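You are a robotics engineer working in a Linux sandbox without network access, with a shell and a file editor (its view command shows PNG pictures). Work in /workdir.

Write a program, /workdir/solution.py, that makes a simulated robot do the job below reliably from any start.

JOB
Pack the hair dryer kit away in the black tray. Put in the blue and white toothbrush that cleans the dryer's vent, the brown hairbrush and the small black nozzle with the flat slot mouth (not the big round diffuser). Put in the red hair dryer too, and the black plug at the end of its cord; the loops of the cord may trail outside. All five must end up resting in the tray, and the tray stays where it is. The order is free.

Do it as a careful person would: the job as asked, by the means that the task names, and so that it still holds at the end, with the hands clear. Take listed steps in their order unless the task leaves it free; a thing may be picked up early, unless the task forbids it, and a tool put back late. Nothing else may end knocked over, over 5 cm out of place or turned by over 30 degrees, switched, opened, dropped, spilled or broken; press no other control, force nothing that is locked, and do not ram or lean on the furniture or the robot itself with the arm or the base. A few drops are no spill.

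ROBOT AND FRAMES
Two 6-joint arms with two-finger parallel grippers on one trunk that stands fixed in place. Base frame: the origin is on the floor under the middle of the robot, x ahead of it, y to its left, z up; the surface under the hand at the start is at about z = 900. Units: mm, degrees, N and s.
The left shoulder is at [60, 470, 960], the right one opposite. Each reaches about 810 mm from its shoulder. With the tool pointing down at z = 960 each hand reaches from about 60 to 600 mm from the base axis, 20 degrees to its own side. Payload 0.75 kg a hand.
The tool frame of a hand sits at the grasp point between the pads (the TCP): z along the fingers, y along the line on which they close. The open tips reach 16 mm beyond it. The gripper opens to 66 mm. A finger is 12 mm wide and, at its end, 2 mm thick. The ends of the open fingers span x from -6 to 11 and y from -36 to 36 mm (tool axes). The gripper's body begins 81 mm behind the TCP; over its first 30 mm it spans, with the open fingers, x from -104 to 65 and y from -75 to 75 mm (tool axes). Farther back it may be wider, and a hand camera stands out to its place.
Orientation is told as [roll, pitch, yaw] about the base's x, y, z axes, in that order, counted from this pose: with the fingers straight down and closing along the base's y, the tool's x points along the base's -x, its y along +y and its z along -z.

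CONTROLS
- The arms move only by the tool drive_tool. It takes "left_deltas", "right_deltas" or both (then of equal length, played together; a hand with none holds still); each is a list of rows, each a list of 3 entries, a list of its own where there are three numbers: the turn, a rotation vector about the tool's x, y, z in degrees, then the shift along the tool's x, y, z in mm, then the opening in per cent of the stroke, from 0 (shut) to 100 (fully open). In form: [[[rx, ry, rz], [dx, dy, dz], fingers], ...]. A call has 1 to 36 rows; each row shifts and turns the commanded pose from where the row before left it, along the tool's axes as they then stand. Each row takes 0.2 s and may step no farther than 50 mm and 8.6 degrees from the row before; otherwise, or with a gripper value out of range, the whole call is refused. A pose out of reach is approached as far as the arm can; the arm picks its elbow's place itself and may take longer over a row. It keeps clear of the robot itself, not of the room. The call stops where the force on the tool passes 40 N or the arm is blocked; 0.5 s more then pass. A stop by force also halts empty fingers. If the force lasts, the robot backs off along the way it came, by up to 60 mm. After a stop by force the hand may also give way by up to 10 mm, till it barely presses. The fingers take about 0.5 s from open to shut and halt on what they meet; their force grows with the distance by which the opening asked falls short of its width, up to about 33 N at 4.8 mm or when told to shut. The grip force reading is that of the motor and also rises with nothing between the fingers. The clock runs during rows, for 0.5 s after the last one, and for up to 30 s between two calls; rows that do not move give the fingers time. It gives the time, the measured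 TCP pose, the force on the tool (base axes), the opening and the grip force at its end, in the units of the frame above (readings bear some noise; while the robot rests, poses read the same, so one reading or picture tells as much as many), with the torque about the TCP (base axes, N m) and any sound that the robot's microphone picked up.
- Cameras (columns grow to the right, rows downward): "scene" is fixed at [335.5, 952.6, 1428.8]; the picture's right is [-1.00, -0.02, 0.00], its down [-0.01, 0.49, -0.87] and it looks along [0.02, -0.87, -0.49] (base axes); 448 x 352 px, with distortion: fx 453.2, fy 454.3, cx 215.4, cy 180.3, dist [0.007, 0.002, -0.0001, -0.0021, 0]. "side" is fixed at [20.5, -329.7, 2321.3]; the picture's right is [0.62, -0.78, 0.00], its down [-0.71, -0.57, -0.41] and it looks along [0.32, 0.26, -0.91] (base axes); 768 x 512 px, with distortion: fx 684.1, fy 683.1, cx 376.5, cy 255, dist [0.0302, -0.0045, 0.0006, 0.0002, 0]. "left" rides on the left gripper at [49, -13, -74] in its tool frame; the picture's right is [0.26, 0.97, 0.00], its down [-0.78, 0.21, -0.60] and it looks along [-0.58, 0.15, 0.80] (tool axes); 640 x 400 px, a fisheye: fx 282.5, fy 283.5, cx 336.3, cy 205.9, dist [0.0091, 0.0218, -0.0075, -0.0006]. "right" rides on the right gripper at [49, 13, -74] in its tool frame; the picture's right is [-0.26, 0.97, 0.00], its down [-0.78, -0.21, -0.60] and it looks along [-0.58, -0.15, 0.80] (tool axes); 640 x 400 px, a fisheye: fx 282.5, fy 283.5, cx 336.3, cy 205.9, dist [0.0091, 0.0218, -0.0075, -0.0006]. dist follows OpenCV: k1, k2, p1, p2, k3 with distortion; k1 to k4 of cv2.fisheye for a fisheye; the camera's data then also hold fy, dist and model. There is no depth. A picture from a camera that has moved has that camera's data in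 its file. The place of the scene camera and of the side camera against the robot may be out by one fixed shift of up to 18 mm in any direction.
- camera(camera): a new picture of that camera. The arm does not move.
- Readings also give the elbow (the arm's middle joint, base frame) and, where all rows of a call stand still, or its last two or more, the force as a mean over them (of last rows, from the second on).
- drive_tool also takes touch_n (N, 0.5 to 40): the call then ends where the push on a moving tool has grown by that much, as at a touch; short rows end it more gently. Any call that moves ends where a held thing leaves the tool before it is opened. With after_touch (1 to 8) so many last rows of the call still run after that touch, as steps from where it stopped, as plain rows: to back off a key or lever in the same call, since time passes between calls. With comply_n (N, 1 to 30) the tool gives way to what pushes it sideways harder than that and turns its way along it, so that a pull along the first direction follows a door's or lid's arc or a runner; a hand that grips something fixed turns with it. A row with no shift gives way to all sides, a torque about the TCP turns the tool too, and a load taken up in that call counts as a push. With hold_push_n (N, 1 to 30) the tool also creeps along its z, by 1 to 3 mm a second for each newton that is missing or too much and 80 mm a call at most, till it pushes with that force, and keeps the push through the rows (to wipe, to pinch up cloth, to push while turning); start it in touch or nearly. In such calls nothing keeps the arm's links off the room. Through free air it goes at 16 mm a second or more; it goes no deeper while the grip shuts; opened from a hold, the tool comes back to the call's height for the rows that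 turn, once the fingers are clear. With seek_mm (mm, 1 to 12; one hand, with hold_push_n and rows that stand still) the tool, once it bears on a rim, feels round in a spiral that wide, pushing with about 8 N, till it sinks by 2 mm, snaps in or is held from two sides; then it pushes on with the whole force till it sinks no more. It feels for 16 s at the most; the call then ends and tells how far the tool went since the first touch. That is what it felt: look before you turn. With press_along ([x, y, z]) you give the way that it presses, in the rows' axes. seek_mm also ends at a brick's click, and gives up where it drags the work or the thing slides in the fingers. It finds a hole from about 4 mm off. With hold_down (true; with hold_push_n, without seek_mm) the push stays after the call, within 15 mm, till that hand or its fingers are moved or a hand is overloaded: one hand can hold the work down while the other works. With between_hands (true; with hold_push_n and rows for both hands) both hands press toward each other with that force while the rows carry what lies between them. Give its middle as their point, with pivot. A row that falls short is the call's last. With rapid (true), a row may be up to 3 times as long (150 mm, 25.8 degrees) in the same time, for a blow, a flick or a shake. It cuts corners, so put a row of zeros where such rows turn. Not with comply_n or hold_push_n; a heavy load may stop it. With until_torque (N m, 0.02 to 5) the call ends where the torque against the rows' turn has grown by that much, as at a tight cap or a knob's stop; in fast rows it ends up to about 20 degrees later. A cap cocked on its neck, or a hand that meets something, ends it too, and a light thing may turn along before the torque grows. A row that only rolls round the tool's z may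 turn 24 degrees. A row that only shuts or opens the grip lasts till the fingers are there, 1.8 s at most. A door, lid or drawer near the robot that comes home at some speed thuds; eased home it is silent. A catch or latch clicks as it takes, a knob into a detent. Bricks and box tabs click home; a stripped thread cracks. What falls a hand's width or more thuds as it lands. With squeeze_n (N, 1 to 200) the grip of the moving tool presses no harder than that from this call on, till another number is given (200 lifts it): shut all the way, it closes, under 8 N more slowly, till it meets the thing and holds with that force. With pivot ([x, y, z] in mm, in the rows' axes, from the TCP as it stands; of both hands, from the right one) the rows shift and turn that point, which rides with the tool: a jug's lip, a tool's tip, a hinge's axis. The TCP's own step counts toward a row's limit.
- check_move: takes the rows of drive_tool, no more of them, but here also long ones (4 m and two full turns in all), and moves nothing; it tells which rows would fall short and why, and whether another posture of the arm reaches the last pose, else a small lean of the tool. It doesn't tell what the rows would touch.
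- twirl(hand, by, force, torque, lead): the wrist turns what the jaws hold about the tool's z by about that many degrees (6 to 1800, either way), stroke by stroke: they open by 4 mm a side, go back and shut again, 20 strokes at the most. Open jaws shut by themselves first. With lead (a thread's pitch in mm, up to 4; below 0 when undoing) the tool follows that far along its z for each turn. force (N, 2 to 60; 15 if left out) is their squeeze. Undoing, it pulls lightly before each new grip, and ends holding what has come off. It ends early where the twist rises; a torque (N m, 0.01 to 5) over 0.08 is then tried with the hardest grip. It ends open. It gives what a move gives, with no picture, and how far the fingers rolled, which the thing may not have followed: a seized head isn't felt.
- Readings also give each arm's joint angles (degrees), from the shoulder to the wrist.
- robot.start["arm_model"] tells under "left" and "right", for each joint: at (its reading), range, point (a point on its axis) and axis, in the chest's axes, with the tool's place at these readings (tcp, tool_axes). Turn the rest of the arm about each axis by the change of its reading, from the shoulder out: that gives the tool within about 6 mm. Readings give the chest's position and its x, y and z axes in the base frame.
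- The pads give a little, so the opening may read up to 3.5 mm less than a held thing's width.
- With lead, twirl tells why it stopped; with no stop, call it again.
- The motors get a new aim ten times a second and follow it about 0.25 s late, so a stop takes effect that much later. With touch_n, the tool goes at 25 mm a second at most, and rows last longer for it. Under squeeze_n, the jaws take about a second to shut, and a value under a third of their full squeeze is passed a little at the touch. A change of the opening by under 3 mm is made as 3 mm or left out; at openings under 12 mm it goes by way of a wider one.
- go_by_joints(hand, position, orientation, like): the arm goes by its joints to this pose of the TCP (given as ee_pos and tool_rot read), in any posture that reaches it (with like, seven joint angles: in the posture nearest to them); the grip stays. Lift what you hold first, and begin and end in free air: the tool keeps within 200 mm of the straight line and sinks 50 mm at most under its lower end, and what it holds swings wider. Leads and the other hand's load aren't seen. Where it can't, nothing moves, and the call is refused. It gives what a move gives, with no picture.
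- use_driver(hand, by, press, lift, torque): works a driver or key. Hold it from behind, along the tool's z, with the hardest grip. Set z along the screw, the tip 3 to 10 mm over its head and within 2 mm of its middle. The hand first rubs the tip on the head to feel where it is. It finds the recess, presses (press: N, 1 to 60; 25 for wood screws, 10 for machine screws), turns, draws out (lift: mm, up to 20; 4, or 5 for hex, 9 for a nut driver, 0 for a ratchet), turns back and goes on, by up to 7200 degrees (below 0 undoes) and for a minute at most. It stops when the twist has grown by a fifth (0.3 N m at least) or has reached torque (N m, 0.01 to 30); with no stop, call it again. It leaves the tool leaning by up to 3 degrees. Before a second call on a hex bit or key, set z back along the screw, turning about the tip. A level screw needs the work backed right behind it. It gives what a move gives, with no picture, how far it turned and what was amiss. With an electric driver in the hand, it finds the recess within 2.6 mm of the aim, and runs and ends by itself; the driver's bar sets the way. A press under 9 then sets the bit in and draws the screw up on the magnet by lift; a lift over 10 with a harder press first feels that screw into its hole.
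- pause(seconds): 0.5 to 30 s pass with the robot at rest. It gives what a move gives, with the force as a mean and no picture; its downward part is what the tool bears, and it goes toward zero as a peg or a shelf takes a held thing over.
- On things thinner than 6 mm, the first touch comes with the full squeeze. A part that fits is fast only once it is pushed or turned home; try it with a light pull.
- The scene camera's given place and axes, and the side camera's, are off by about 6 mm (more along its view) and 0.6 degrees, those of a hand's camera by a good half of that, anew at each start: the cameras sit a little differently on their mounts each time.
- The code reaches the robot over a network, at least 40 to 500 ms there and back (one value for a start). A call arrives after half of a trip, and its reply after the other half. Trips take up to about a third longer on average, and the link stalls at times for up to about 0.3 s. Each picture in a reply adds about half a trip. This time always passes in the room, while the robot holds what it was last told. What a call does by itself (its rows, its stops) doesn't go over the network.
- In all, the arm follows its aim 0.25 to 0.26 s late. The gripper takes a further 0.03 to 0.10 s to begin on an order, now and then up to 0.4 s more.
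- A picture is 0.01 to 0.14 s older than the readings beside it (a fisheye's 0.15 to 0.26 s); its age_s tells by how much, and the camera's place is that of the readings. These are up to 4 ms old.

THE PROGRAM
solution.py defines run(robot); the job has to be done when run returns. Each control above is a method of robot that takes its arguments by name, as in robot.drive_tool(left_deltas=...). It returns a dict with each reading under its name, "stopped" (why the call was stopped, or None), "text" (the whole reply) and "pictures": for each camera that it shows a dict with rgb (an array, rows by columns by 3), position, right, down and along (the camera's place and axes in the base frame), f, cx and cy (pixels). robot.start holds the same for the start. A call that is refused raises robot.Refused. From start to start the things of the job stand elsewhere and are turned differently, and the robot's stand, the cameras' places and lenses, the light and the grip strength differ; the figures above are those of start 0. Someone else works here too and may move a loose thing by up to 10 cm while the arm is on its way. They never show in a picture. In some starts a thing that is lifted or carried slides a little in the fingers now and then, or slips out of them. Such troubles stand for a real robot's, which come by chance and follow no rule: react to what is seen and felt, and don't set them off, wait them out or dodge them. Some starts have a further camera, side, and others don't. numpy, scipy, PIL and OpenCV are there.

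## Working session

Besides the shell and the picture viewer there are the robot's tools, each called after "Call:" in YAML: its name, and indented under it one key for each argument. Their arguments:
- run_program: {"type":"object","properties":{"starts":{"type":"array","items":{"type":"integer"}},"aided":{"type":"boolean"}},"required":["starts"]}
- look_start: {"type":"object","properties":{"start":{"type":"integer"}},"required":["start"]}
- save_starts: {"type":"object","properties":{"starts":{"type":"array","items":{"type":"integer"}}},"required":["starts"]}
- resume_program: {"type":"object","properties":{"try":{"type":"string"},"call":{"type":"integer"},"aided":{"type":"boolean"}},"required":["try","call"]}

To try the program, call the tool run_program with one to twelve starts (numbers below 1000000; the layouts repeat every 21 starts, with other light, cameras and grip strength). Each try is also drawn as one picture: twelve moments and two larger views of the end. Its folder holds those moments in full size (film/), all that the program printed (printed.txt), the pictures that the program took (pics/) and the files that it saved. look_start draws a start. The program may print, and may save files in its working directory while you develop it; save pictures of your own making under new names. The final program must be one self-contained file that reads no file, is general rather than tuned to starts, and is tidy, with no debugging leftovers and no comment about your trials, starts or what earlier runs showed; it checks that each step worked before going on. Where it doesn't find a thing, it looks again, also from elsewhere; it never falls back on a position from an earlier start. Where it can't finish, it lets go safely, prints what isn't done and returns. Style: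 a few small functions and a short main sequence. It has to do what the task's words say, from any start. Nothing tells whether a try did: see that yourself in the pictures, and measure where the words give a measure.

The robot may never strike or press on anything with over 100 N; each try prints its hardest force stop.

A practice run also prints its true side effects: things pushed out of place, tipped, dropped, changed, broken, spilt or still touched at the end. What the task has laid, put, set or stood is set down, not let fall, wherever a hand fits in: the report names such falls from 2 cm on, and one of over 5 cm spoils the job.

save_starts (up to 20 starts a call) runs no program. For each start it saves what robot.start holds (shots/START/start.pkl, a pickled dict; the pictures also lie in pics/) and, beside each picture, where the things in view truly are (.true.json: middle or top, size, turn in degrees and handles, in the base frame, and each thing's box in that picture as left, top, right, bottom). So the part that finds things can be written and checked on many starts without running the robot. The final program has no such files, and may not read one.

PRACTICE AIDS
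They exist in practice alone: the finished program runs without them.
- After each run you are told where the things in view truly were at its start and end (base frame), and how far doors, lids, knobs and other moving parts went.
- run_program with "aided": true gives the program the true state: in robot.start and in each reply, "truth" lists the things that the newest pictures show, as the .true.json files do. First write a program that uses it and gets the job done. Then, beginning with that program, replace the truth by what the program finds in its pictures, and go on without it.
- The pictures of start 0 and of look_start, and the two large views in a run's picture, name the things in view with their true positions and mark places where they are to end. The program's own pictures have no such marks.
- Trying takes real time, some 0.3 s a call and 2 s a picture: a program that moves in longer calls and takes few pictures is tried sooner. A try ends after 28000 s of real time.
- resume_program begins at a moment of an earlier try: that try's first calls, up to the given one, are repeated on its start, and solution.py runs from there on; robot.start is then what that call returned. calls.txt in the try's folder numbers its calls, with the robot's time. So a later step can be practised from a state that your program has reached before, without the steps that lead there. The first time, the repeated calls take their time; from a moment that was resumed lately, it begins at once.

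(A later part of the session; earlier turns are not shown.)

View /workdir/v/a.png

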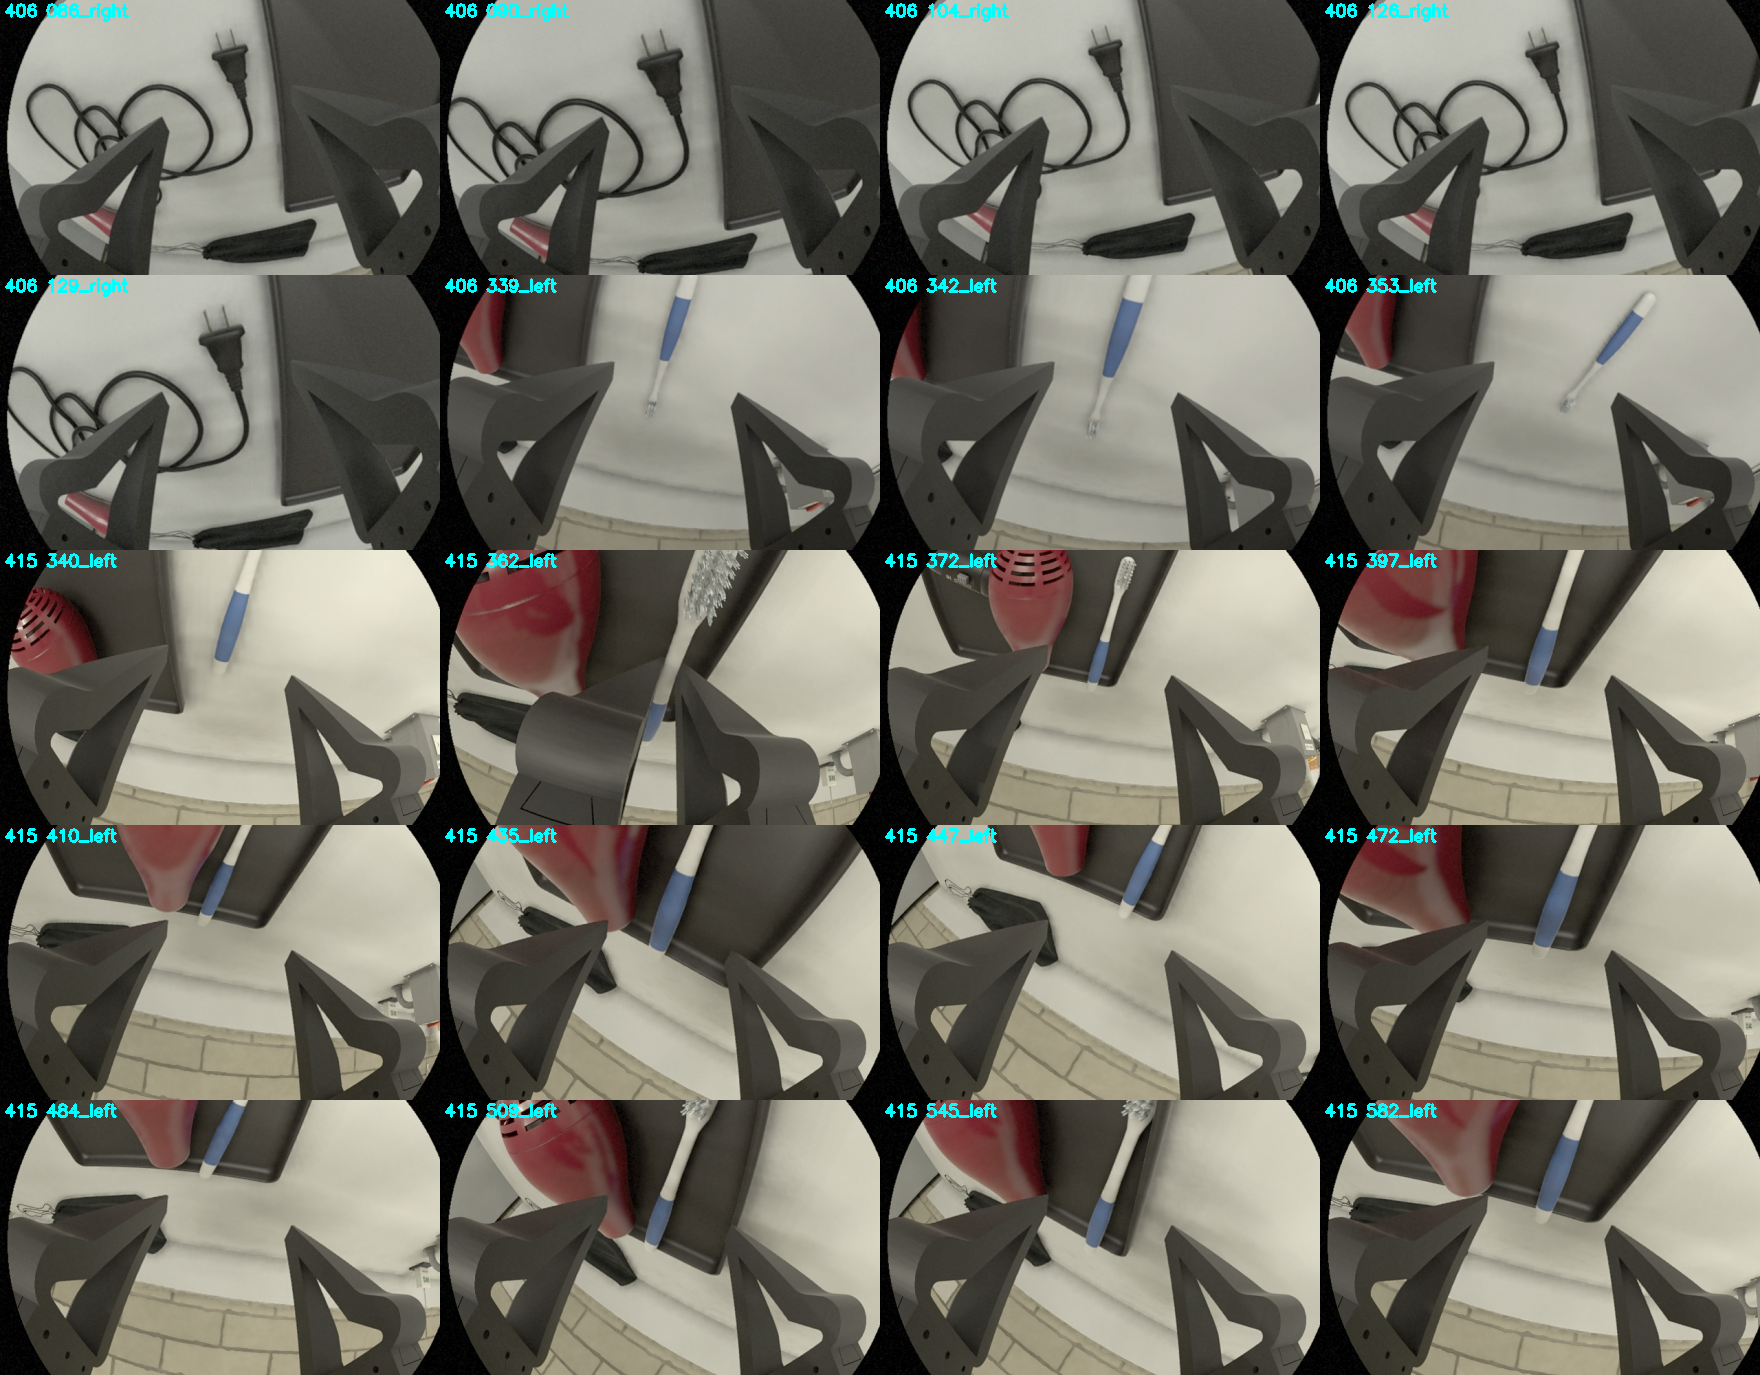

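```bash
cd /workdir && md5sum solution.py dev/solution_039.py && wc -l solution.py && python3 -m py_compile solution.py && grep -nE "open\(|pickle|truth|\.save\(|imwrite|start [0-9]|trial|TODO|DEBUG" solution.py | head
```

```text
d8541931f8ec6af926d6563d6193c588  solution.py
d8541931f8ec6af926d6563d6193c588  dev/solution_039.py
1142 solution.py
```

```bash
cd /workdir && sed -n 1,420p solution.py
```

```text
"""Packs the hair dryer kit into the black tray, guided by the two hand cameras.

The hands look over the counter, calibrate themselves on the tray's outline and find the five things by their shapes
and colours. Each thing is then looked at from close by, grasped, carried low and set down, and the tray is inspected.
Whatever has moved, slipped or not come to lie within the rim is found and packed again.

Lengths are in mm and angles in degrees, in the base frame. A thing lies at a place (x, y, yaw). A hand is at a pose
(x, y, z, yaw, lean, roll). A grasp is (slide along the thing, height, turn against the thing, lean, roll).
"""
from collections import Counter, namedtuple
from contextlib import suppress
from dataclasses import dataclass, replace
from functools import cache, partial
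from itertools import pairwise, product

import cv2
import numpy as np
from scipy.optimize import least_squares
from scipy.spatial import ConvexHull
from scipy.spatial.transform import Rotation

COUNTER, FLOOR, RIM = 900., 904., 920.   # heights of the counter, the tray's floor and its rim
TRAY = np.array([185., 135.])            # half sizes of the tray, outside
INSIDE = TRAY - 10
FRONT = 240.                             # what is nearer than this belongs to the robot
SAFE = 1025.                             # the TCP's height on the way from one thing to the next
STROKE = 66.
RANDOM = np.random.default_rng(0)


class Trouble(Exception):
    """A step did not go as planned; it can be tried again."""


# ---------------------------------------------------------------- the things

def part(colour, *ellipsoids):
    """A convex part of one colour, as points on ellipsoids (centre, half sizes) that span it."""
    ball = np.array([[np.cos(a) * np.cos(e), np.sin(a) * np.cos(e), np.sin(e)]
                     for a in np.radians(range(0, 360, 30)) for e in np.radians(range(-90, 91, 45))])
    return colour, np.vstack([e[:3] + ball * e[3:] for e in np.array(ellipsoids, float)])


@dataclass(eq=False)
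class Thing:
    """Its frame has the origin under the grasp point; the fingers close across the first axis."""
    name: str
    parts: list
    height: float                    # of the TCP at the grasp, over what the thing lies on
    width: float                     # between the fingers
    opening: float                   # with which the fingers come down round it
    enough: float                    # the score from which a sighting of it counts
    weights: tuple = (.4, .3, .07)   # how much its edges and each of its colours count toward that
    roll: int = 12                   # how far the hand may be rolled to the side
    slides: tuple = (0,)             # how far along it the grasp may be shifted
    turns: tuple = (0, 180)          # the hand's yaws against it
    yaws: tuple = (0, 360, 10)       # the range of its yaws in the tray
    swings: bool = False             # whether it is long and smooth enough to swing between the pads
    leeway: float = 13               # how far beyond the foot of the rim it may seem to reach when it is packed

    @property
    def colours(self):
        return list({colour: None for colour, _ in self.parts if colour})

    @property
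    def black(self):
        return self.colours[0] == 'dark'


DRYER = Thing('hair dryer', [
    part('red', (53, 25, 35, 37, 37, 35), (58, -5, 33, 37, 18, 34), (72, -104, 19, 20, 2, 19)),
    part('dark', (16, 0, 27, 6, 19, 17), (-57, 0, 14, 9, 15, 14)),
    part('dark', (-67, 0, 12, 3, 5, 5), (-78, 0, 9, 3, 4, 4))],
    height=25, width=32, opening=62, enough=.35, roll=28, yaws=(60, 111, 5), leeway=4)
PLUG = Thing('plug', [
    part('dark', (-10, 0, 8, 2, 9, 6), (14, 0, 9, 1, 14, 8)),
    part('dark', (17, -11, 9, 4, 6, 9), (17, 11, 9, 4, 6, 9)),
    part('dark', (-30, 0, 6, 1, 4.5, 4.5), (-12, 0, 8, 1, 6.5, 6)),
    *(part('brass', (22, y, 9, 1, 1.2, 2), (35, y, 9, 1, 1.2, 2)) for y in (-6.4, 6.4))],
    height=14, width=24, opening=38, enough=.42, weights=(.55, .08, .3), yaws=(130, 191, 10))
HAIRBRUSH = Thing('hairbrush', [
    part('brown', (-74, 0, 9, 13, 13, 9), (10, 0, 9, 5, 11, 9)),
    part('brown', (10, 0, 9, 3, 11, 8), (45, 0, 9, 10, 28, 9), (85, 0, 9, 20, 32, 9), (118, 0, 9, 28, 28, 9)),
    part('dark', (68, 0, 21, 20, 24, 5), (118, 0, 21, 22, 24, 5)),
    part(None, (70, 0, 38, 10, 18, 4), (125, 0, 38, 10, 18, 4))],
    height=15, width=24, opening=48, enough=.38, slides=(0, 8, -15), swings=True)
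TOOTHBRUSH = Thing('toothbrush', [
    part('blue', (-44, 0, 5, 1, 7.5, 5), (27, 0, 5, 3, 5.5, 4)),
    part(None, (-65, 0, 5, 7, 7, 5), (-46, 0, 5, 1, 7, 5)),
    part(None, (32, 0, 5, 2, 5, 3), (110, 0, 8, 6, 6, 8)),
    part('pale', (58, 0, 5, 1, 4.5, 3), (86, 0, 5, 1, 5, 3))],
    height=14, width=13, opening=36, enough=.52, weights=(.25, .3, .2), roll=4, slides=(0, 20, 40, -25, -50),
    swings=True)
NOZZLE = Thing('nozzle', [
    part('dark', (0, 0, 1, 24, 24, 1), (0, 0, 12, 24, 24, 1), (-27, 0, 54, 6, 7, 2), (27, 0, 54, 6, 7, 2)),
    part('hollow', (0, 0, 55, 31, 5.5, 1))],
    height=19, width=48, opening=66, enough=.47, weights=(.5, .17, .2), turns=(0, 180, 25, -25, 155, -155),
    yaws=(0, 360, 30))
BARREL, FUNNEL = (replace(thing, parts=thing.parts[:1]) for thing in (DRYER, NOZZLE))
CORD = replace(PLUG, parts=[part(None, (-30, 0, 6, 4, 4, 4), (-85, 0, 6, 4, 4, 4))])   # its stiff end at the plug

# The plug goes first, since the cord would push it against the rim once the dryer lies in the tray.
KIT = [PLUG, DRYER, HAIRBRUSH, TOOTHBRUSH, NOZZLE]
BY_SIZE = [DRYER, HAIRBRUSH, TOOTHBRUSH, NOZZLE, PLUG]


# ---------------------------------------------------------------- geometry

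def wrap(angle):
    return (angle + 180) % 360 - 180


def apart(place, other):
    """How far two places are apart, with a degree counted as a millimetre."""
    return np.linalg.norm([*(place - other)[:2], wrap(place[2] - other[2])])


def from_frame(place, points):
    """Points (x, y, ...) given in the frame of a place, as seen from outside it. Broadcasts."""
    place, points = np.asarray(place, float), np.asarray(points, float)
    turned = np.exp(1j * np.radians(place[..., 2])) * (points[..., 0] + 1j * points[..., 1])
    xy = place[..., 0] + 1j * place[..., 1] + turned
    rest = np.broadcast_to(points[..., 2:], xy.shape + (points.shape[-1] - 2,))
    return np.concatenate([np.stack([xy.real, xy.imag], -1), rest], -1)


def to_frame(place, points):
    """The inverse of from_frame, for one place."""
    points = np.array(points, float)
    points[..., :2] -= place[:2]
    return from_frame((0, 0, -place[2]), points)


def grid_round(centre, half, cell, height):
    steps = np.arange(-int(half / cell), int(half / cell) + 1) * cell
    return np.stack(np.broadcast_arrays(centre[0] + steps, centre[1] + steps[:, None], height), -1)


@cache
def footprint(thing):
    """Points round the outlines of a thing's parts, seen from above."""
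    hulls = [cv2.convexHull(points[:, :2].astype(np.float32)) for _, points in thing.parts]
    corners = [cv2.approxPolyDP(hull, 1.5, True)[:, 0] for hull in hulls]
    return np.vstack([np.linspace(a, b, int(np.linalg.norm(b - a) / 15) + 1, endpoint=False)
                      for c in corners for a, b in zip(c, np.roll(c, 1, 0))])


def rim_gap(tray, points):
    """How far points lie inside the tray's rim; below 0 if they are beyond it."""
    over = np.abs(to_frame(tray, points)[..., :2]) - (INSIDE - 12)
    return 12 - np.linalg.norm(np.maximum(over, 0), axis=-1) - np.minimum(over.max(-1), 0)


def rest_height(tray, place):
    return FLOOR if rim_gap(tray, place[:2]) > 0 else COUNTER


def tool_axes(pose):
    """The tool's axes (as columns) at poses: leaned forward, rolled to the side, then turned."""
    (cy, cl, cr), (sy, sl, sr) = (f(np.radians(np.moveaxis(pose[..., 3:], -1, 0))) for f in (np.cos, np.sin))
    axes = [(-cl, sl * sr, -sl * cr), (0 * cr, cr, sr), (sl, cl * sr, -cl * cr)]
    return np.stack([np.stack([cy * x - sy * y, sy * x + cy * y, z], -1) for x, y, z in axes], -1)


def backed(pose, distance):
    """Poses drawn back along the fingers."""
    return pose - distance * np.concatenate([tool_axes(pose)[..., 2], 0 * pose[..., 3:]], -1)


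def raised(pose, height):
    return pose + np.array([0, 0, height, 0, 0, 0])


def rotation(vector):
    return cv2.Rodrigues(np.radians(vector))[0]


def turn_between(axes, other):
    return Rotation.from_matrix(axes.T @ other).as_rotvec(degrees=True)


# ---------------------------------------------------------------- the arms

class Arm:
    """One arm. Its poses are true ones: the calibrated offsets are added to the joints' readings."""
    JOINTS = [0, 1, 3, 4, 5, 6]
    WRIST = 200.   # from the wrist to the TCP

    def __init__(self, robot, name):
        self.robot, self.name = robot, name
        model, chest = robot.start['arm_model'][name], np.array(robot.start['chest position'])
        self.zero, self.axes, points = (np.array(model[key])[self.JOINTS] for key in ('at', 'axis', 'point'))
        self.points, self.tcp, self.tool = points + chest, model['tcp'] + chest, np.array(model['tool_axes']).T
        self.shoulder = self.points[1]
        self.side = np.sign(self.shoulder[1])
        self.errors = np.zeros(9)                          # the joints' offsets, and the camera's turn on its mount
        self.eye = np.array([49., -13 * self.side, -74])   # the camera's place in the tool's frame
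        self.way = np.zeros(6)                             # the direction in which each joint was last driven
        self.opening = STROKE
        self.read(robot.start)

    def read(self, reply):
        self.joints = np.array(reply[self.name + '_joint angles'])[self.JOINTS]
        self.width = reply[self.name + '_gripper_width']

    def chain(self, joints):
        """The tool's axes and place at these joint angles, and how they change with them."""
        turn, shift, axes, points = np.eye(3), np.zeros(3), [], []
        for axis, point, angle in zip(self.axes, self.points, joints - self.zero):
            axes.append(turn @ axis)
            points.append(turn @ point + shift)
            turn = turn @ rotation(axis * angle)
            shift = points[-1] - turn @ point
        tcp = turn @ self.tcp + shift
        return turn @ self.tool, tcp, np.hstack([np.radians(np.cross(axes, tcp - points)), axes]).T

    def solve(self, pose, joints):
        """The joint readings, near the given ones, at which the hand is at the pose."""
        wanted = tool_axes(pose)
        for _ in range(6):
            axes, tcp, rates = self.chain(joints + self.errors[:6])
            miss = np.r_[pose[:3] - tcp, axes @ turn_between(axes, wanted)]
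            joints = joints + np.clip(np.linalg.lstsq(rates, miss, rcond=None)[0], -10, 10)
        return joints

    @property
    def pose(self):
        axes, tcp, _ = self.chain(self.joints + self.errors[:6])
        lean, roll, yaw = Rotation.from_matrix(axes * [-1, 1, -1]).as_euler('yxz', degrees=True)
        return np.r_[tcp, yaw, -lean, roll]

    def wrist(self, pose):
        """The wrist's place, from the shoulder."""
        return pose[..., :3] - self.WRIST * tool_axes(pose)[..., 2] - self.shoulder

    def twist(self, pose):
        """The hand's yaw against the arm's own bearing."""
        wrist = self.wrist(pose)
        return wrap(pose[..., 3] - np.degrees(np.arctan2(wrist[..., 1], wrist[..., 0])))

    def within_reach(self, pose, reach=598):
        """The pose, drawn in toward the shoulder till the wrist is within that reach."""
        wrist = self.wrist(pose)
        scale = np.sqrt(reach ** 2 - wrist[2] ** 2) / np.linalg.norm(wrist[:2])
        return pose + np.r_[min(scale - 1, 0) * wrist[:2], 0, 0, 0, 0]

    def path(self, start, goal, step):
        """Poses up to the goal: the wrist goes straight and its last joint stays within its range."""
        change = goal - start
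        change[3] = wrap(change[3])
        change[3] += 360 * np.round((self.twist(goal) - self.twist(start) - change[3]) / 360)
        count = int(np.ceil((np.linalg.norm(change[:3]) + 5 * np.linalg.norm(change[3:]) + 1e-6) / step))
        shares = np.linspace(0, 1, count + 1)[1:, None]
        poses = start + shares * change
        poses[:, :2] += (self.wrist(start) * (1 - shares) + self.wrist(goal) * shares - self.wrist(poses))[:, :2]
        return poses

    def drive(self, steps):
        """Plays steps (turn, shift) with the present opening."""
        rows = [[turn.tolist(), shift.tolist(), float(100 * self.opening / STROKE)] for turn, shift in steps]
        for start in range(0, len(rows), 36):
            reply = self.robot.drive_tool(**{self.name + '_deltas': rows[start:start + 36]})
            self.read(reply)
            if reply['stopped']:
                self.way = np.zeros(6)
                raise Trouble(f'the {self.name} arm was {reply["stopped"]}')

    def move(self, goal, step=35):
        """Goes to the pose and tells by how much it is missed.

        Where a joint turns round, the lag that friction gives it is taken up first."""
        start = self.pose
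        play = np.array([.12, .3 + .0012 * np.linalg.norm(start[:2] - self.shoulder[:2]), .48, .1, .25, .2])
        joints, aims = self.joints, [self.joints + self.way * play]
        for pose in self.path(start, goal, step):
            ahead = self.solve(pose, joints)
            way = np.where(np.abs(ahead - joints) > .04, np.sign(ahead - joints), self.way)
            if (way != self.way).any():
                aims.append(joints + way * play)
            joints, self.way = ahead, way
            aims.append(joints + way * play)
        self.drive([(turn_between(axes, next_axes), axes.T @ (next_tcp - tcp))
                    for (axes, tcp, _), (next_axes, next_tcp, _) in pairwise(map(self.chain, aims))])
        return np.linalg.norm(self.pose[:3] - goal[:3])

    def set_fingers(self, opening):
        self.opening = opening
        self.drive([(np.zeros(3), np.zeros(3))] * 2)


# ---------------------------------------------------------------- pictures

# Where the open fingers show in the left hand's picture; in the right hand's they are mirrored.
FINGERS = [[(-40, 150), (30, 128), (110, 133), (264, 108), (268, 165), (215, 260), (170, 370), (140, 400), (-40, 400)],
           [(400, 185), (420, 148), (545, 226), (600, 236), (630, 270), (680, 400), (423, 400), (416, 280)]]
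# The corner of each fingertip, counted from the picture's middle column, and the two edges that meet there.
TIPS = [[(-90, 127), (-40, 5), (-2, 40)], [(90, 171), (34, 22), (-18, 36)]]


def soft(value):
    return np.clip(value, -1, 1)


def morph(operation, picture, size):
    return cv2.morphologyEx(picture, operation, np.ones((size, size)))


grown, shrunk = partial(morph, cv2.MORPH_DILATE), partial(morph, cv2.MORPH_ERODE)


def fill(picture, points, value):
    cv2.fillConvexPoly(picture, cv2.convexHull(np.int32(np.round(points * 16))), value, shift=4)


def slopes(picture, blur):
    """The gradient as complex numbers."""
    along_rows, along_columns = np.gradient(cv2.GaussianBlur(np.float32(picture), (0, 0), blur))
    return along_columns + 1j * along_rows


def colours_of(rgb):
    """How much each pixel of a picture, in which the counter is white, looks like each colour (-1 to 1)."""
    light, (red, green, blue) = rgb.mean(2), np.moveaxis(np.log(rgb + .06), 2, 0)
    warm, yellow = red - green, green - blue
    gilt = morph(cv2.MORPH_TOPHAT, rgb[..., 1] - rgb[..., 2], 9) * (grown(cv2.blur(warm, (5, 5)), 7) < .25)
    depth = morph(cv2.MORPH_BLACKHAT, np.log(np.minimum(light, .25) + .03), 35)
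    return {
        'red': morph(cv2.MORPH_CLOSE, soft(np.minimum(warm - .4, .3 * warm + .05 - yellow) / .1), 11),
        'brown': soft(np.minimum(np.minimum(warm - .2, yellow - .1), yellow - .3 * warm) / .07),
        'blue': soft((blue - red - .4) / .15),
        'tinted': soft((np.abs(red - blue) - .18) / .1),
        'brass': grown(soft((gilt - .032) / .014), 2),
        'pale': soft((morph(cv2.MORPH_TOPHAT, light, 19) - .07) / .04),
        'dark': soft(np.minimum(.45 - light, .25 - np.abs(red - blue)) / .08),
        'hollow': soft((depth - .5) / .2)}


class View:
    """A picture of a hand camera: its brightness and colours, and the ways between its pixels and the room."""

    def __init__(self, arm, picture):
        self.arm, self.joints = arm, arm.joints
        self.mount = arm.chain(arm.joints)[0].T @ np.array([picture[key] for key in ('right', 'down', 'along')]).T
        self.centre, self.focal = np.array([picture['cx'], picture['cy']]), np.array([picture['f'], picture['fy']])
        self.lens = np.r_[picture['dist'][::-1], 1]
        clear = cv2.circle(np.zeros(picture['rgb'].shape[:2], np.uint8), tuple(map(int, self.centre)), 316, 1, -1)
        for finger in map(np.array, FINGERS):
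            cv2.fillPoly(clear, [finger if arm.side > 0 else finger * [-1, 1] + [674, 0]], 0)
        self.clear = cv2.erode(clear, np.ones((3, 3)), borderValue=0) > 0
        rgb = cv2.GaussianBlur(picture['rgb'].astype(np.float32), (0, 0), .8)
        seen = rgb[self.clear]
        rgb /= np.median(seen[seen.sum(1) > .7 * np.percentile(seen.sum(1), 97)], 0)
        self.light, self.colours = rgb.mean(2), colours_of(rgb)

    def camera(self, errors=None):
        """The camera's true axes and place."""
        errors = self.arm.errors if errors is None else errors
        axes, tcp, _ = self.arm.chain(self.joints + errors[:6])
        return axes @ rotation(errors[6:]) @ self.mount, tcp + axes @ self.arm.eye

    def pixels(self, points):
        axes, eye = self.camera()
        rays = (points - eye) @ axes
        across = np.linalg.norm(rays[..., :2], axis=-1, keepdims=True) + 1e-9
        angle = np.arctan2(across, rays[..., 2:])
        return self.centre + self.focal * rays[..., :2] / across * angle * np.polyval(self.lens, angle ** 2)

    def rays(self, pixels):
        flat = (pixels - self.centre) / self.focal
        angle = bent = np.linalg.norm(flat, axis=-1, keepdims=True) + 1e-9
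        for _ in range(5):
            angle = bent / np.polyval(self.lens, angle ** 2)
        return np.concatenate([flat / bent * np.sin(angle), np.cos(angle)], -1)

    def on_grid(self, layers, grid):
        """Layers of the picture as they fall on a grid of points; zero where nothing is seen."""
        pixels = self.pixels(grid).astype(np.float32)
        return [cv2.remap(np.float32(layer * self.clear), pixels, None, cv2.INTER_LINEAR) for layer in layers]


def on_plane(eye, rays, height):
    return eye + rays * (height - eye[2]) / np.minimum(rays[..., 2:], -.05)


# ---------------------------------------------------------------- the tray, and calibrating on it

ERRORS = np.array([1, .6, .6, 3, 3, 3, .35, .35, .35])   # how far an arm's errors may be from zero
GATES = 100, 40, 15, 6, 3   # how many pixels a point may lie off the tray's outline, round by round
AGREEING = 500              # how many points of the outline have to agree with a fit


def place_camera(views):
    """Finds where an arm's camera sits on its hand, if the corners of both fingertips show clearly in its pictures."""
    arm, dark = views[0].arm, soft((.45 - np.max([view.light for view in views], 0)) / .1)
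    across, offsets = [], []
    for (corner, *edges), y in zip(np.array(TIPS) * [int(arm.side), 1], (-33.8, 33.8)):
        wedge = -np.ones((33, 33), np.float32)
        fill(wedge, 16 + np.array([(0, 0), *edges, sum(edges)]), 1)
        left, top = corner + (307, -30)
        score = cv2.filter2D(dark, -1, wedge / wedge.size)[top:top + 61, left:left + 61]
        if score.max() < .9:
            return
        ray = views[0].mount @ views[0].rays(np.add((left, top), cv2.minMaxLoc(score)[3]))
        across.append(np.eye(3) - np.outer(ray, ray))
        offsets.append(across[-1] @ (8.6, y * arm.side, 16))
    arm.eye = np.linalg.solve(sum(across), sum(offsets))


def spot_tray(views):
    """The rough place of the tray: a dark oblong of its size with the light counter round it."""
    grid, best = grid_round((480, 0), 700, 8, RIM), (-np.inf, None)
    dark = soft(sum(view.on_grid([soft((.45 - view.light) / .1)], grid)[0] for view in views) / 2)
    for yaw in range(-90, 90, 5):
        gap = rim_gap((0, 0, yaw), grid_round((0, 0), 280, 8, 0))
        weights = np.select([gap > 50, gap > 0, gap > -20, gap > -50], [.3, 1, 0, -1])
        score = cv2.filter2D(dark, -1, weights, borderType=cv2.BORDER_CONSTANT)
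        best = max(best, (score.max(), (*grid.reshape(-1, 3)[score.argmax(), :2], yaw)))
    return np.array(best[1])
```

```bash
cd /workdir && sed -n 420,790p solution.py
```

```text
def outline_miss(view, rays, tray, errors=None):
    """By how many pixels rays pass inside the tray's outline."""
    axes, eye = view.camera(errors)
    gap = np.maximum(*(rim_gap(tray, on_plane(eye, rays @ axes.T, height)) for height in (COUNTER, RIM - 3)))
    distance = np.linalg.norm(on_plane(eye, rays @ axes.T, RIM) - eye, axis=-1)
    return (gap + 10) * 280 * (eye[2] - RIM) ** .5 / distance ** 1.5


def tray_border(view, tray):
    """Rays to the border of the dark areas that lie mostly on the tray, and to points just beyond it."""
    dark = morph(cv2.MORPH_OPEN, np.uint8((view.light < .45) & view.clear), 13)
    count, areas = cv2.connectedComponents(dark)
    rows, columns = (index[::7] for index in np.nonzero(dark))
    inside = outline_miss(view, view.rays(np.c_[columns, rows]), tray) > 0
    dark = np.uint8(np.bincount(areas[rows, columns], inside - .4, count) > 10)[areas]
    border = (grown(dark, 3) > dark) & (view.light > .45) & (shrunk(np.uint8(view.clear), 7) > 0)
    rows, columns = (index[::3] for index in np.nonzero(border))
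    slope = slopes(view.light, 2)[rows, columns]
    outward = np.c_[slope.real, slope.imag] / (np.abs(slope)[:, None] + 1e-9)
    pixels = np.c_[columns, rows] - outward / 2
    return view.rays(np.stack([pixels, pixels + 2 * outward]))


def fit_tray(views, tray, spread, gates=GATES):
    """Fits the tray's place and the errors of the views' arms, known so far to that spread, to the tray's outline.

    Sets the arms' errors; gives how many points of the outline agree with the place, and the place."""
    arms = list({view.arm: None for view in views})
    prior = np.concatenate([tray] + [arm.errors for arm in arms])
    spread = np.concatenate([[30, 30, 5]] + [spread] * len(arms))

    def misses(shift, borders):
        values = prior + shift * spread
        errors = dict(zip(arms, values[3:].reshape(-1, 9)))
        return [outline_miss(view, rays, values[:3], errors[view.arm]) for view, rays in zip(views, borders)]

    def residuals(shift, borders, gate):
        return np.r_[np.arctan(np.concatenate(misses(shift, borders)) * 3 / gate), shift * 2]

    borders, shift = [tray_border(view, tray) for view in views], np.zeros(len(prior))
    for gate in gates:
        near = [rays[0][(np.abs(at) < gate) & (at - beyond > .8)]
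                for rays, (at, beyond) in zip(borders, misses(shift, borders))]
        shift = least_squares(residuals, shift, args=(near, gate), max_nfev=8).x
    values = prior + shift * spread
    for arm, errors in zip(arms, values[3:].reshape(-1, 9)):
        arm.errors = errors
    return np.sum(np.abs(np.concatenate(misses(shift, near))) < 1.5), values[:3]


# ---------------------------------------------------------------- finding the things

Sighting = namedtuple('Sighting', 'score place')


def first(entries):
    return entries[0]


def ranked(sightings):
    return sorted(sightings, key=first, reverse=True)


def evidence(view, thing, tray, surface, grid, cell):
    """What a view shows on a grid: whether it is seen, its edges' doubled direction, and the thing's colours."""
    seen, light, *colours = view.on_grid([1, view.light] + [view.colours[name] for name in thing.colours], grid)
    sure = shrunk(seen, 7) > .99
    if thing.black:   # the tray's black rim is left out, but the plug's pins may lie against it
        gap = rim_gap(tray, grid)
        own = gap > (-7 if thing is PLUG else 4) if surface == FLOOR else gap < -11
        sure, colours = sure & own, [colour * own for colour in colours]
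    slope = slopes(np.log(light + .03), 1) / cell
    edges = slope ** 2 / (np.abs(slope) ** 2 + .001) * sure
    return np.float32([seen, edges.real, edges.imag] + colours)


def pattern(thing, place, surface, eye, cell, reach):
    """The weights for the layers of evidence, for a thing as it is seen from the eye."""
    labels = np.zeros((2 * reach + 1,) * 2, np.uint8)
    for colour, points in thing.parts:
        shadow = on_plane(eye, from_frame(place, points) + [0, 0, surface] - eye, surface + 10)
        fill(labels, (shadow[:, :2] - place[:2]) / cell + reach, 1 + thing.colours.index(colour) if colour else 255)
    areas = [np.uint8(labels == 1 + k) for k in range(len(thing.colours))]
    rings = [grown(area, 2 * int(7 / cell) + 1) * (labels <= k) for k, area in enumerate(areas)]
    edges = sum(slope ** 2 / (np.abs(slope) + 1e-6) for slope in (slopes(area, .7) for area in areas))
    edges *= grown(np.uint8(labels == 255), 3) == 0
    edges *= thing.weights[0] / np.abs(edges).sum()
    return np.float32([edges.real, edges.imag] + [weight * (area / (area.sum() + 1) - ring / (ring.sum() + 1))
                                                  for weight, area, ring in zip(thing.weights[1:], areas, rings)])


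def visible(view, centre):
    return view.on_grid([1], grid_round(centre, 40, 5, FLOOR))[0].mean()


def best_views(views, centre):
    """The few views that show the surroundings of a point best."""
    worth = [visible(view, centre) / np.sum((view.camera()[1] - np.r_[centre[:2], FLOOR]) ** 2) for view in views]
    return [views[k] for k in np.argsort(worth)[::-1][:3] if worth[k] >= .4 * max(worth)]


def match(thing, views, tray, surface, centre, half, cell, yaws):
    """Sightings of a thing on a surface within half of the centre, the best first.

    Over a wide area the views are merged into one from far above."""
    reach = int((np.linalg.norm(footprint(thing), axis=1).max() + 60) / cell)
    grid = grid_round(centre, half + reach * cell, cell, surface + 10)
    shown = [(view.camera()[1], evidence(view, thing, tray, surface, grid, cell)) for view in views]
    if half > 300:
        total = sum(layers / np.sum((grid - eye) ** 2 / 400 ** 2, -1) ** 3 for eye, layers in shown)
        shown = [(np.r_[centre[:2], 1e5], np.float32(total / (total[0] + .02)))]
    scores = [sum(cv2.matchTemplate(layer, weights, cv2.TM_CCORR) for eye, layers in shown for layer, weights in zip(
        layers[1:], pattern(thing, np.r_[centre[:2], yaw], surface, eye, cell, reach))) for yaw in yaws]
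    grid, turn = grid[reach:-reach, reach:-reach], np.argmax(scores, 0)
    off_surface = ((rim_gap(tray, grid) > 0) != (surface == FLOOR)) | (grid[..., 0] < FRONT)
    best = np.max(scores, 0) - 9 * off_surface
    peaks = zip(*np.nonzero(best == grown(best, int(80 / cell))))
    return ranked(Sighting(best[at], np.r_[grid[at][:2], wrap(yaws[turn[at]])]) for at in peaks)


def locate(thing, views, tray, expected, half):
    """Sightings of a thing where it is expected and within half of there: in and out of the tray, either way round.

    All scores are raised alike, to make up for what is hidden round the clearest sighting."""
    views, gap, sightings = best_views(views, expected), rim_gap(tray, expected[:2]), []
    for surface in [surface for surface, near in ((FLOOR, gap > -half), (COUNTER, gap < half)) if near]:
        best = partial(match, thing, views, tray, surface)
        found = [sighting.place for sighting in best(expected, half, 3, range(0, 360, 10))[:3]]
        for place in expected, *found, best(found[0], 60, 3, found[0][2] + np.arange(170, 191, 10))[0].place:
            place = best(place, 6, 1.5, place[2] + np.arange(-8, 9, 4))[0].place
            sightings.append(best(place, 2, 1, place[2] + np.arange(-2, 3, 2))[0])
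    shown = sum(max(visible(view, ranked(sightings)[0].place), .7) for view in views)
    return [Sighting(score / shown, place) for score, place in sightings]


def search(thing, views, tray, others):
    """Sightings of a thing in the tray, and at the likeliest places on the counter."""
    yield from locate(thing, views, tray, tray, 170)
    seeds = match(FUNNEL if thing is NOZZLE else thing, views, tray, COUNTER, (480, 0), 700, 4, range(0, 360, 10))
    for seed in [seed for seed in seeds[:8] if not mistaken(thing, seed.place, others)][:3]:
        yield from locate(thing, views, tray, seed.place, 30)


def mistaken(thing, place, others):
    """Whether a black thing would lie where another thing is known to be."""
    return thing.black and any(
        cv2.pointPolygonTest(cv2.convexHull(np.float32(points[:, :2])), to_frame(lying, place[:2]), True) > -6
        for other, lying in others for _, points in other.parts)


def swing(thing, lean, before, now):
    """By how much a held thing has swung about the pads between two views: the angle at which its outline fits."""
    def shown(view, colour, angle):
        axes, tcp, _ = view.arm.chain(view.joints + view.arm.errors[:6])
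        plane = grid_round((0, 0), 100, 1, 0)[60:-60] @ rotation((0, -lean - angle, 0)) + (0, 0, 3)
        return view.on_grid([view.colours[colour] + 1], tcp + plane @ axes.T)[0]

    def outline(view, angle):
        slope = slopes(shown(view, 'tinted', angle), 1.5)[near]
        return slope / (np.linalg.norm(slope) + 1e-6)

    near = grown(np.uint8(cv2.blur(shown(before, thing.colours[0], 0), (3, 3)) > 1.1), 15) > 0
    taken = outline(before, 0)
    return max(sorted(range(-24, 25, 2), key=abs), key=lambda angle: np.vdot(taken, outline(now, angle)).real)


# ---------------------------------------------------------------- what is in the way

BLOCKED, UNREACHABLE = 100, 1000   # the costs of a pose at which the hand would hit something, or which it can't take


@cache
def profile(thing):
    """A map of how high a thing stands, round its origin."""
    grid, heights = grid_round((0, 0), 160, 2, 1), 0
    for _, points in thing.parts:
        faces = ConvexHull(points).equations
        levels = -grid @ faces[:, [0, 1, 3]].T / np.where(np.abs(faces[:, 2]) > 1e-6, faces[:, 2], 1e-6)
        top, bottom = levels[..., faces[:, 2] >= -1e-6].min(-1), levels[..., faces[:, 2] < -1e-6].max(-1)
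        heights = np.maximum(heights, top * (top >= bottom))
    return np.float32(heights)


class Relief:
    """A map of how high the counter, the tray and the things on them stand."""
    CORNER, CELL, CELLS = np.array([100., -800.]), 2., np.array([400, 850])

    def __init__(self, tray, lying):
        grid = np.stack(np.meshgrid(*map(np.arange, self.CELLS)), -1) * self.CELL + self.CORNER
        gap, self.widened = rim_gap(tray, grid), {}
        self.heights = np.select([gap > 0, gap > -11], [FLOOR, RIM], COUNTER).astype(np.float32)
        for thing, place in lying:
            layer = cv2.remap(profile(thing), np.float32(to_frame(place, grid) / 2 + 80), None, cv2.INTER_NEAREST)
            self.heights = np.maximum(self.heights, (layer + rest_height(tray, place)) * (layer > 0), dtype=np.float32)

    def sample(self, layer, points):
        cells = np.clip(np.round((points[..., :2] - self.CORNER) / self.CELL), 0, self.CELLS - 1).astype(int)
        return layer[cells[..., 1], cells[..., 0]]

    def height(self, points, margin):
        """The greatest height within the margin round each point."""
        if margin not in self.widened:
            disc = cv2.getStructuringElement(cv2.MORPH_ELLIPSE, (margin + 1, margin + 1))
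            self.widened[margin] = cv2.dilate(self.heights, disc)
        return self.sample(self.widened[margin], points)

    def room(self, points, surface=FLOOR):
        """How far a surface is free round each point."""
        return self.sample(self.CELL * cv2.distanceTransform(np.uint8(self.heights == surface), cv2.DIST_L2, 5), points)


def hand_points(poses, opening):
    """The corners of the fingers, the gripper's body and its camera, and the way of the fingertips as they shut."""
    finger = ((-6, 11), 3, 16), ((-9, 12), 9, 2), ((-12, 14), 16, -15), ((-16, 16), 26, -40)
    inner = ((-12, 14), 0, -25), ((-16, 16), 0, -50)
    body = [(-25, 75, -81), (25, 75, -81), (65, 25, -72), (-60, 30, -81), (-104, 30, -81)]
    half = [(x, opening / 2 + y, z) for xs, y, z in finger + inner for x in xs] + body
    half += [(0, opening * share, 16) for share in (.2, .3, .4)]
    corners = np.array(half + [(x, -y, z) for x, y, z in half])
    return poses[..., None, :3] + corners @ np.swapaxes(tool_axes(poses), -1, -2)


def reach_cost(arm, poses):
    """What speaks against poses for which the arm has to stretch, with the room to lift from them.

    Near its full stretch the joints' friction reads as a force that can stop it."""
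    stretch = np.linalg.norm(arm.wrist(raised(poses, 35)), axis=-1)
    return (np.maximum(stretch - 562, 0) / 7) ** 2 + 20 * (stretch > 585) + UNREACHABLE * (stretch > 595)


def hand_cost(arm, poses, opening, relief, surface):
    """What speaks against having the hand at these poses: the arm's limits, or things in its way."""
    cost, points = reach_cost(arm, poses) + UNREACHABLE * (np.abs(arm.twist(poses)) > 160), hand_points(poses, opening)
    for margin, weight in (0, BLOCKED), (4, 8), (8, 3), (14, 1):
        height = relief.height(points, margin)
        cost = cost + weight * ((height > surface) & (height + margin > points[..., 2])).any(-1)
    return cost


# ---------------------------------------------------------------- planning

Plan = namedtuple('Plan', 'cost thing arm grasp goal lift')
Push = namedtuple('Push', 'cost thing arm grasp aside')
SHOVE = 20   # how far a push goes on beyond the middle of a thing


def hand_at(place, grasps, surface):
    """The hand's poses for grasps of a thing at a place. Broadcasts."""
    slide, height, turn, lean, roll = np.moveaxis(grasps, -1, 0)
    x, y = np.moveaxis(from_frame(place, np.stack([slide, 0 * slide], -1)), -1, 0)
    return np.stack(np.broadcast_arrays(x, y, surface + height, place[..., 2] + turn, lean, roll), -1)


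def held_at(poses, grasp):
    """The places of a thing that is held with the grasp by a hand at the poses."""
    places = poses[..., [0, 1, 3]] - [0, 0, grasp[2]]
    return from_frame(places, (-grasp[0], 0, 0)) + places * [0, 0, 1]


def grasps_of(thing):
    """The ways to hold a thing with the fingertips above what it lies on, and a cost for each."""
    leans, rolls = range(-25, 41, 5), range(-thing.roll, thing.roll + 1, 4)
    grasps = np.array(list(product(thing.slides, [0], thing.turns, leans, rolls)), float)
    slide, _, turn, lean, roll = grasps.T
    lowest = hand_points(hand_at(np.zeros(3), grasps, 0), thing.opening)[..., 2].min(-1)
    grasps[:, 1] = np.maximum(thing.height - 16 * (1 - np.cos(np.radians(lean))), min(thing.height - 16, 2) - lowest)
    tilted = (lean / np.where(lean > 0, 14, 10)) ** 2 + 8 * (roll / thing.roll) ** 2
    return grasps, np.abs(slide) / 12 + np.abs(wrap(2 * turn)) / 25 + tilted


def free_grasps(scene, thing):
    """For each arm that has any: the best grasps that it reaches with nothing in the hand's way, and their costs.

    After two failed tries the costs are shaken, so that other grasps get their turn."""
    place, (grasps, cost), ways = scene.where[thing], grasps_of(thing), {}
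    relief = Relief(scene.tray, scene.others(thing) + [(BARREL, place)] * (thing is DRYER))
    noise = RANDOM.uniform(0, 8 * max(scene.tries[thing] - 1, 0), len(cost))
    surface = rest_height(scene.tray, place)
    for arm in scene.arms:
        total = cost + hand_cost(arm, hand_at(place, grasps, surface), thing.opening, relief, surface)
        if good := [i for i in np.argsort(total + noise) if total[i] < BLOCKED][:200]:
            ways[arm] = grasps[good], (total + noise)[good]
    return ways


def crowding(room):
    return (np.maximum(24 - room, 0) / 5) ** 2


def wish(scene, thing, slots):
    """What speaks against places in the tray's frame: the cord is to lead out over the right rim, uncrossed."""
    x, y, yaw = slots.T
    if thing is DRYER:
        plug = to_frame(scene.tray, scene.where[PLUG])[0] if PLUG in scene.where else -TRAY[0]
        return ((yaw - 85) / 12) ** 2 + np.abs(y + 30) / 20 + (np.maximum(min(plug, -90) + 100 - x, 0) / 10) ** 2
    if thing is PLUG:
        return ((yaw - 165) / 20) ** 2 + ((y + 70) / 10) ** 2 + ((x + 115) / 10) ** 2
    return 20 * ((x > -30) & (y < 0))   # behind the dryer, where only a high lift would bring it


class Choices:
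    """The grasps with which a thing can be taken from where it lies, and the places in the tray for it."""

    def __init__(self, scene, thing, overhang=False):
        self.thing, self.relief, self.grasps = thing, Relief(scene.tray, scene.others(thing)), free_grasps(scene, thing)
        slots = np.array(list(product(range(-150, 151, 10), range(-100, 101, 10), range(*thing.yaws))), float)
        places, outline = from_frame(scene.tray, slots) + [0, 0, scene.tray[2]], footprint(thing)
        outline = outline[outline[:, 0] > -12] if overhang else outline
        room = self.relief.room(from_frame(places[:, None], outline)).min(-1)
        fingers = np.array([[0, 1], [0, -1]]) * (thing.width / 2 + 12)
        self.places = places[room > 3]
        self.outlines = from_frame(self.places[:, None], np.r_[outline, fingers])
        if not self.grasps or not len(self.places):
            raise Trouble(f'there is no way to bring the {thing.name} into the tray')
        self.place_cost = (crowding(room) + wish(scene, thing, slots))[room > 3]
        self.cost = self.place_cost + np.min([cost + reach_cost(arm, hand_at(self.places, grasp, FLOOR))
                                              for arm, ways in self.grasps.items() for grasp, cost in zip(*ways)], 0)


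def arrange(choices, tray):
    """Books a place for each thing by moving them in turn; gives the first thing's cost for crowding the rest."""
    corner = tray[:2] - 220
    cells = [np.int32((choice.outlines - corner) / 2) for choice in choices]

    def crowded(k, booked):
        empty = np.ones((220, 220), np.uint8)
        for other in booked.keys() - {k}:
            for _, points in choices[other].thing.parts:
                fill(empty, (from_frame(choices[other].places[booked[other]], points[:, :2]) - corner) / 2, 0)
        room = cv2.distanceTransform(empty, cv2.DIST_L2, 3) - cv2.distanceTransform(1 - empty, cv2.DIST_L2, 3)
        return crowding(2 * np.minimum(room, 99)[cells[k][..., 1], cells[k][..., 0]].min(-1))

    def attempt():
        booked = {}
        for noise in 8, 2, 0, 0:
            for k in RANDOM.permutation(len(choices)):
                booked[k] = np.argmin(choices[k].cost + crowded(k, booked) + noise * RANDOM.gumbel(size=len(cells[k])))
        return sum(choices[k].cost[i] + crowded(k, booked)[i] / 2 for k, i in booked.items()), booked

    return crowded(0, min((attempt() for _ in range(15 * len(choices) - 14)), key=first)[1])


def route(plan, start, relief):
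    """A low way to carry a thing, straight or by a point to the side: its cost, and its corners.

    Height, length and passing closely by something higher all count against a way."""
    def way(*corners):
        poses = np.vstack([arm.path(a, b, 15) for a, b in pairwise(corners)])
        swept = from_frame(held_at(poses, grasp)[:, None], footprint(plan.thing))
        points = hand_points(poses, plan.thing.width)
        height = 16 + max(relief.height(swept, 6).max() + grasp[1],
                          (relief.height(points, 6) - points[..., 2] + poses[:, 2:3]).max())
        cost = np.clip(height - COUNTER - grasp[1] - 40, 0, 25) + 3 * (len(poses) / len(straight) - 1)
        cost += sum(min((relief.height(swept, margin) > height - grasp[1]).any(-1).sum(), 3) for margin in (10, 16, 22))
        return cost, [raised(corner, height - corner[2]) for corner in corners]

    arm, grasp, goal = plan.arm, plan.grasp, hand_at(plan.goal, plan.grasp, FLOOR)
    straight = arm.path(start, goal, 15)
    ways, marks = [way(start, goal)], straight[np.linspace(0, len(straight) - 1, 5).astype(int)]
    for spot, turn, aside in product(marks[1:4], marks[::2], range(-120, 121, 40)) if ways[0][0] > 2 else ():
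        via = np.r_[spot[0] + aside, spot[1:3], turn[3:]]
        if via[0] > FRONT + 60 and reach_cost(arm, via) < 6 and abs(arm.twist(via)) < 160:
            ways.append(way(start, via, goal))
    return min(ways, key=first)


def plan_move(scene, thing, later, overhang=False):
    """The best arm, grasp and place in the tray for a thing, carried low and leaving room for the later ones.

    If no arm can take the dryer all the way, it is first laid over the rim, where the other arm reaches it."""
```

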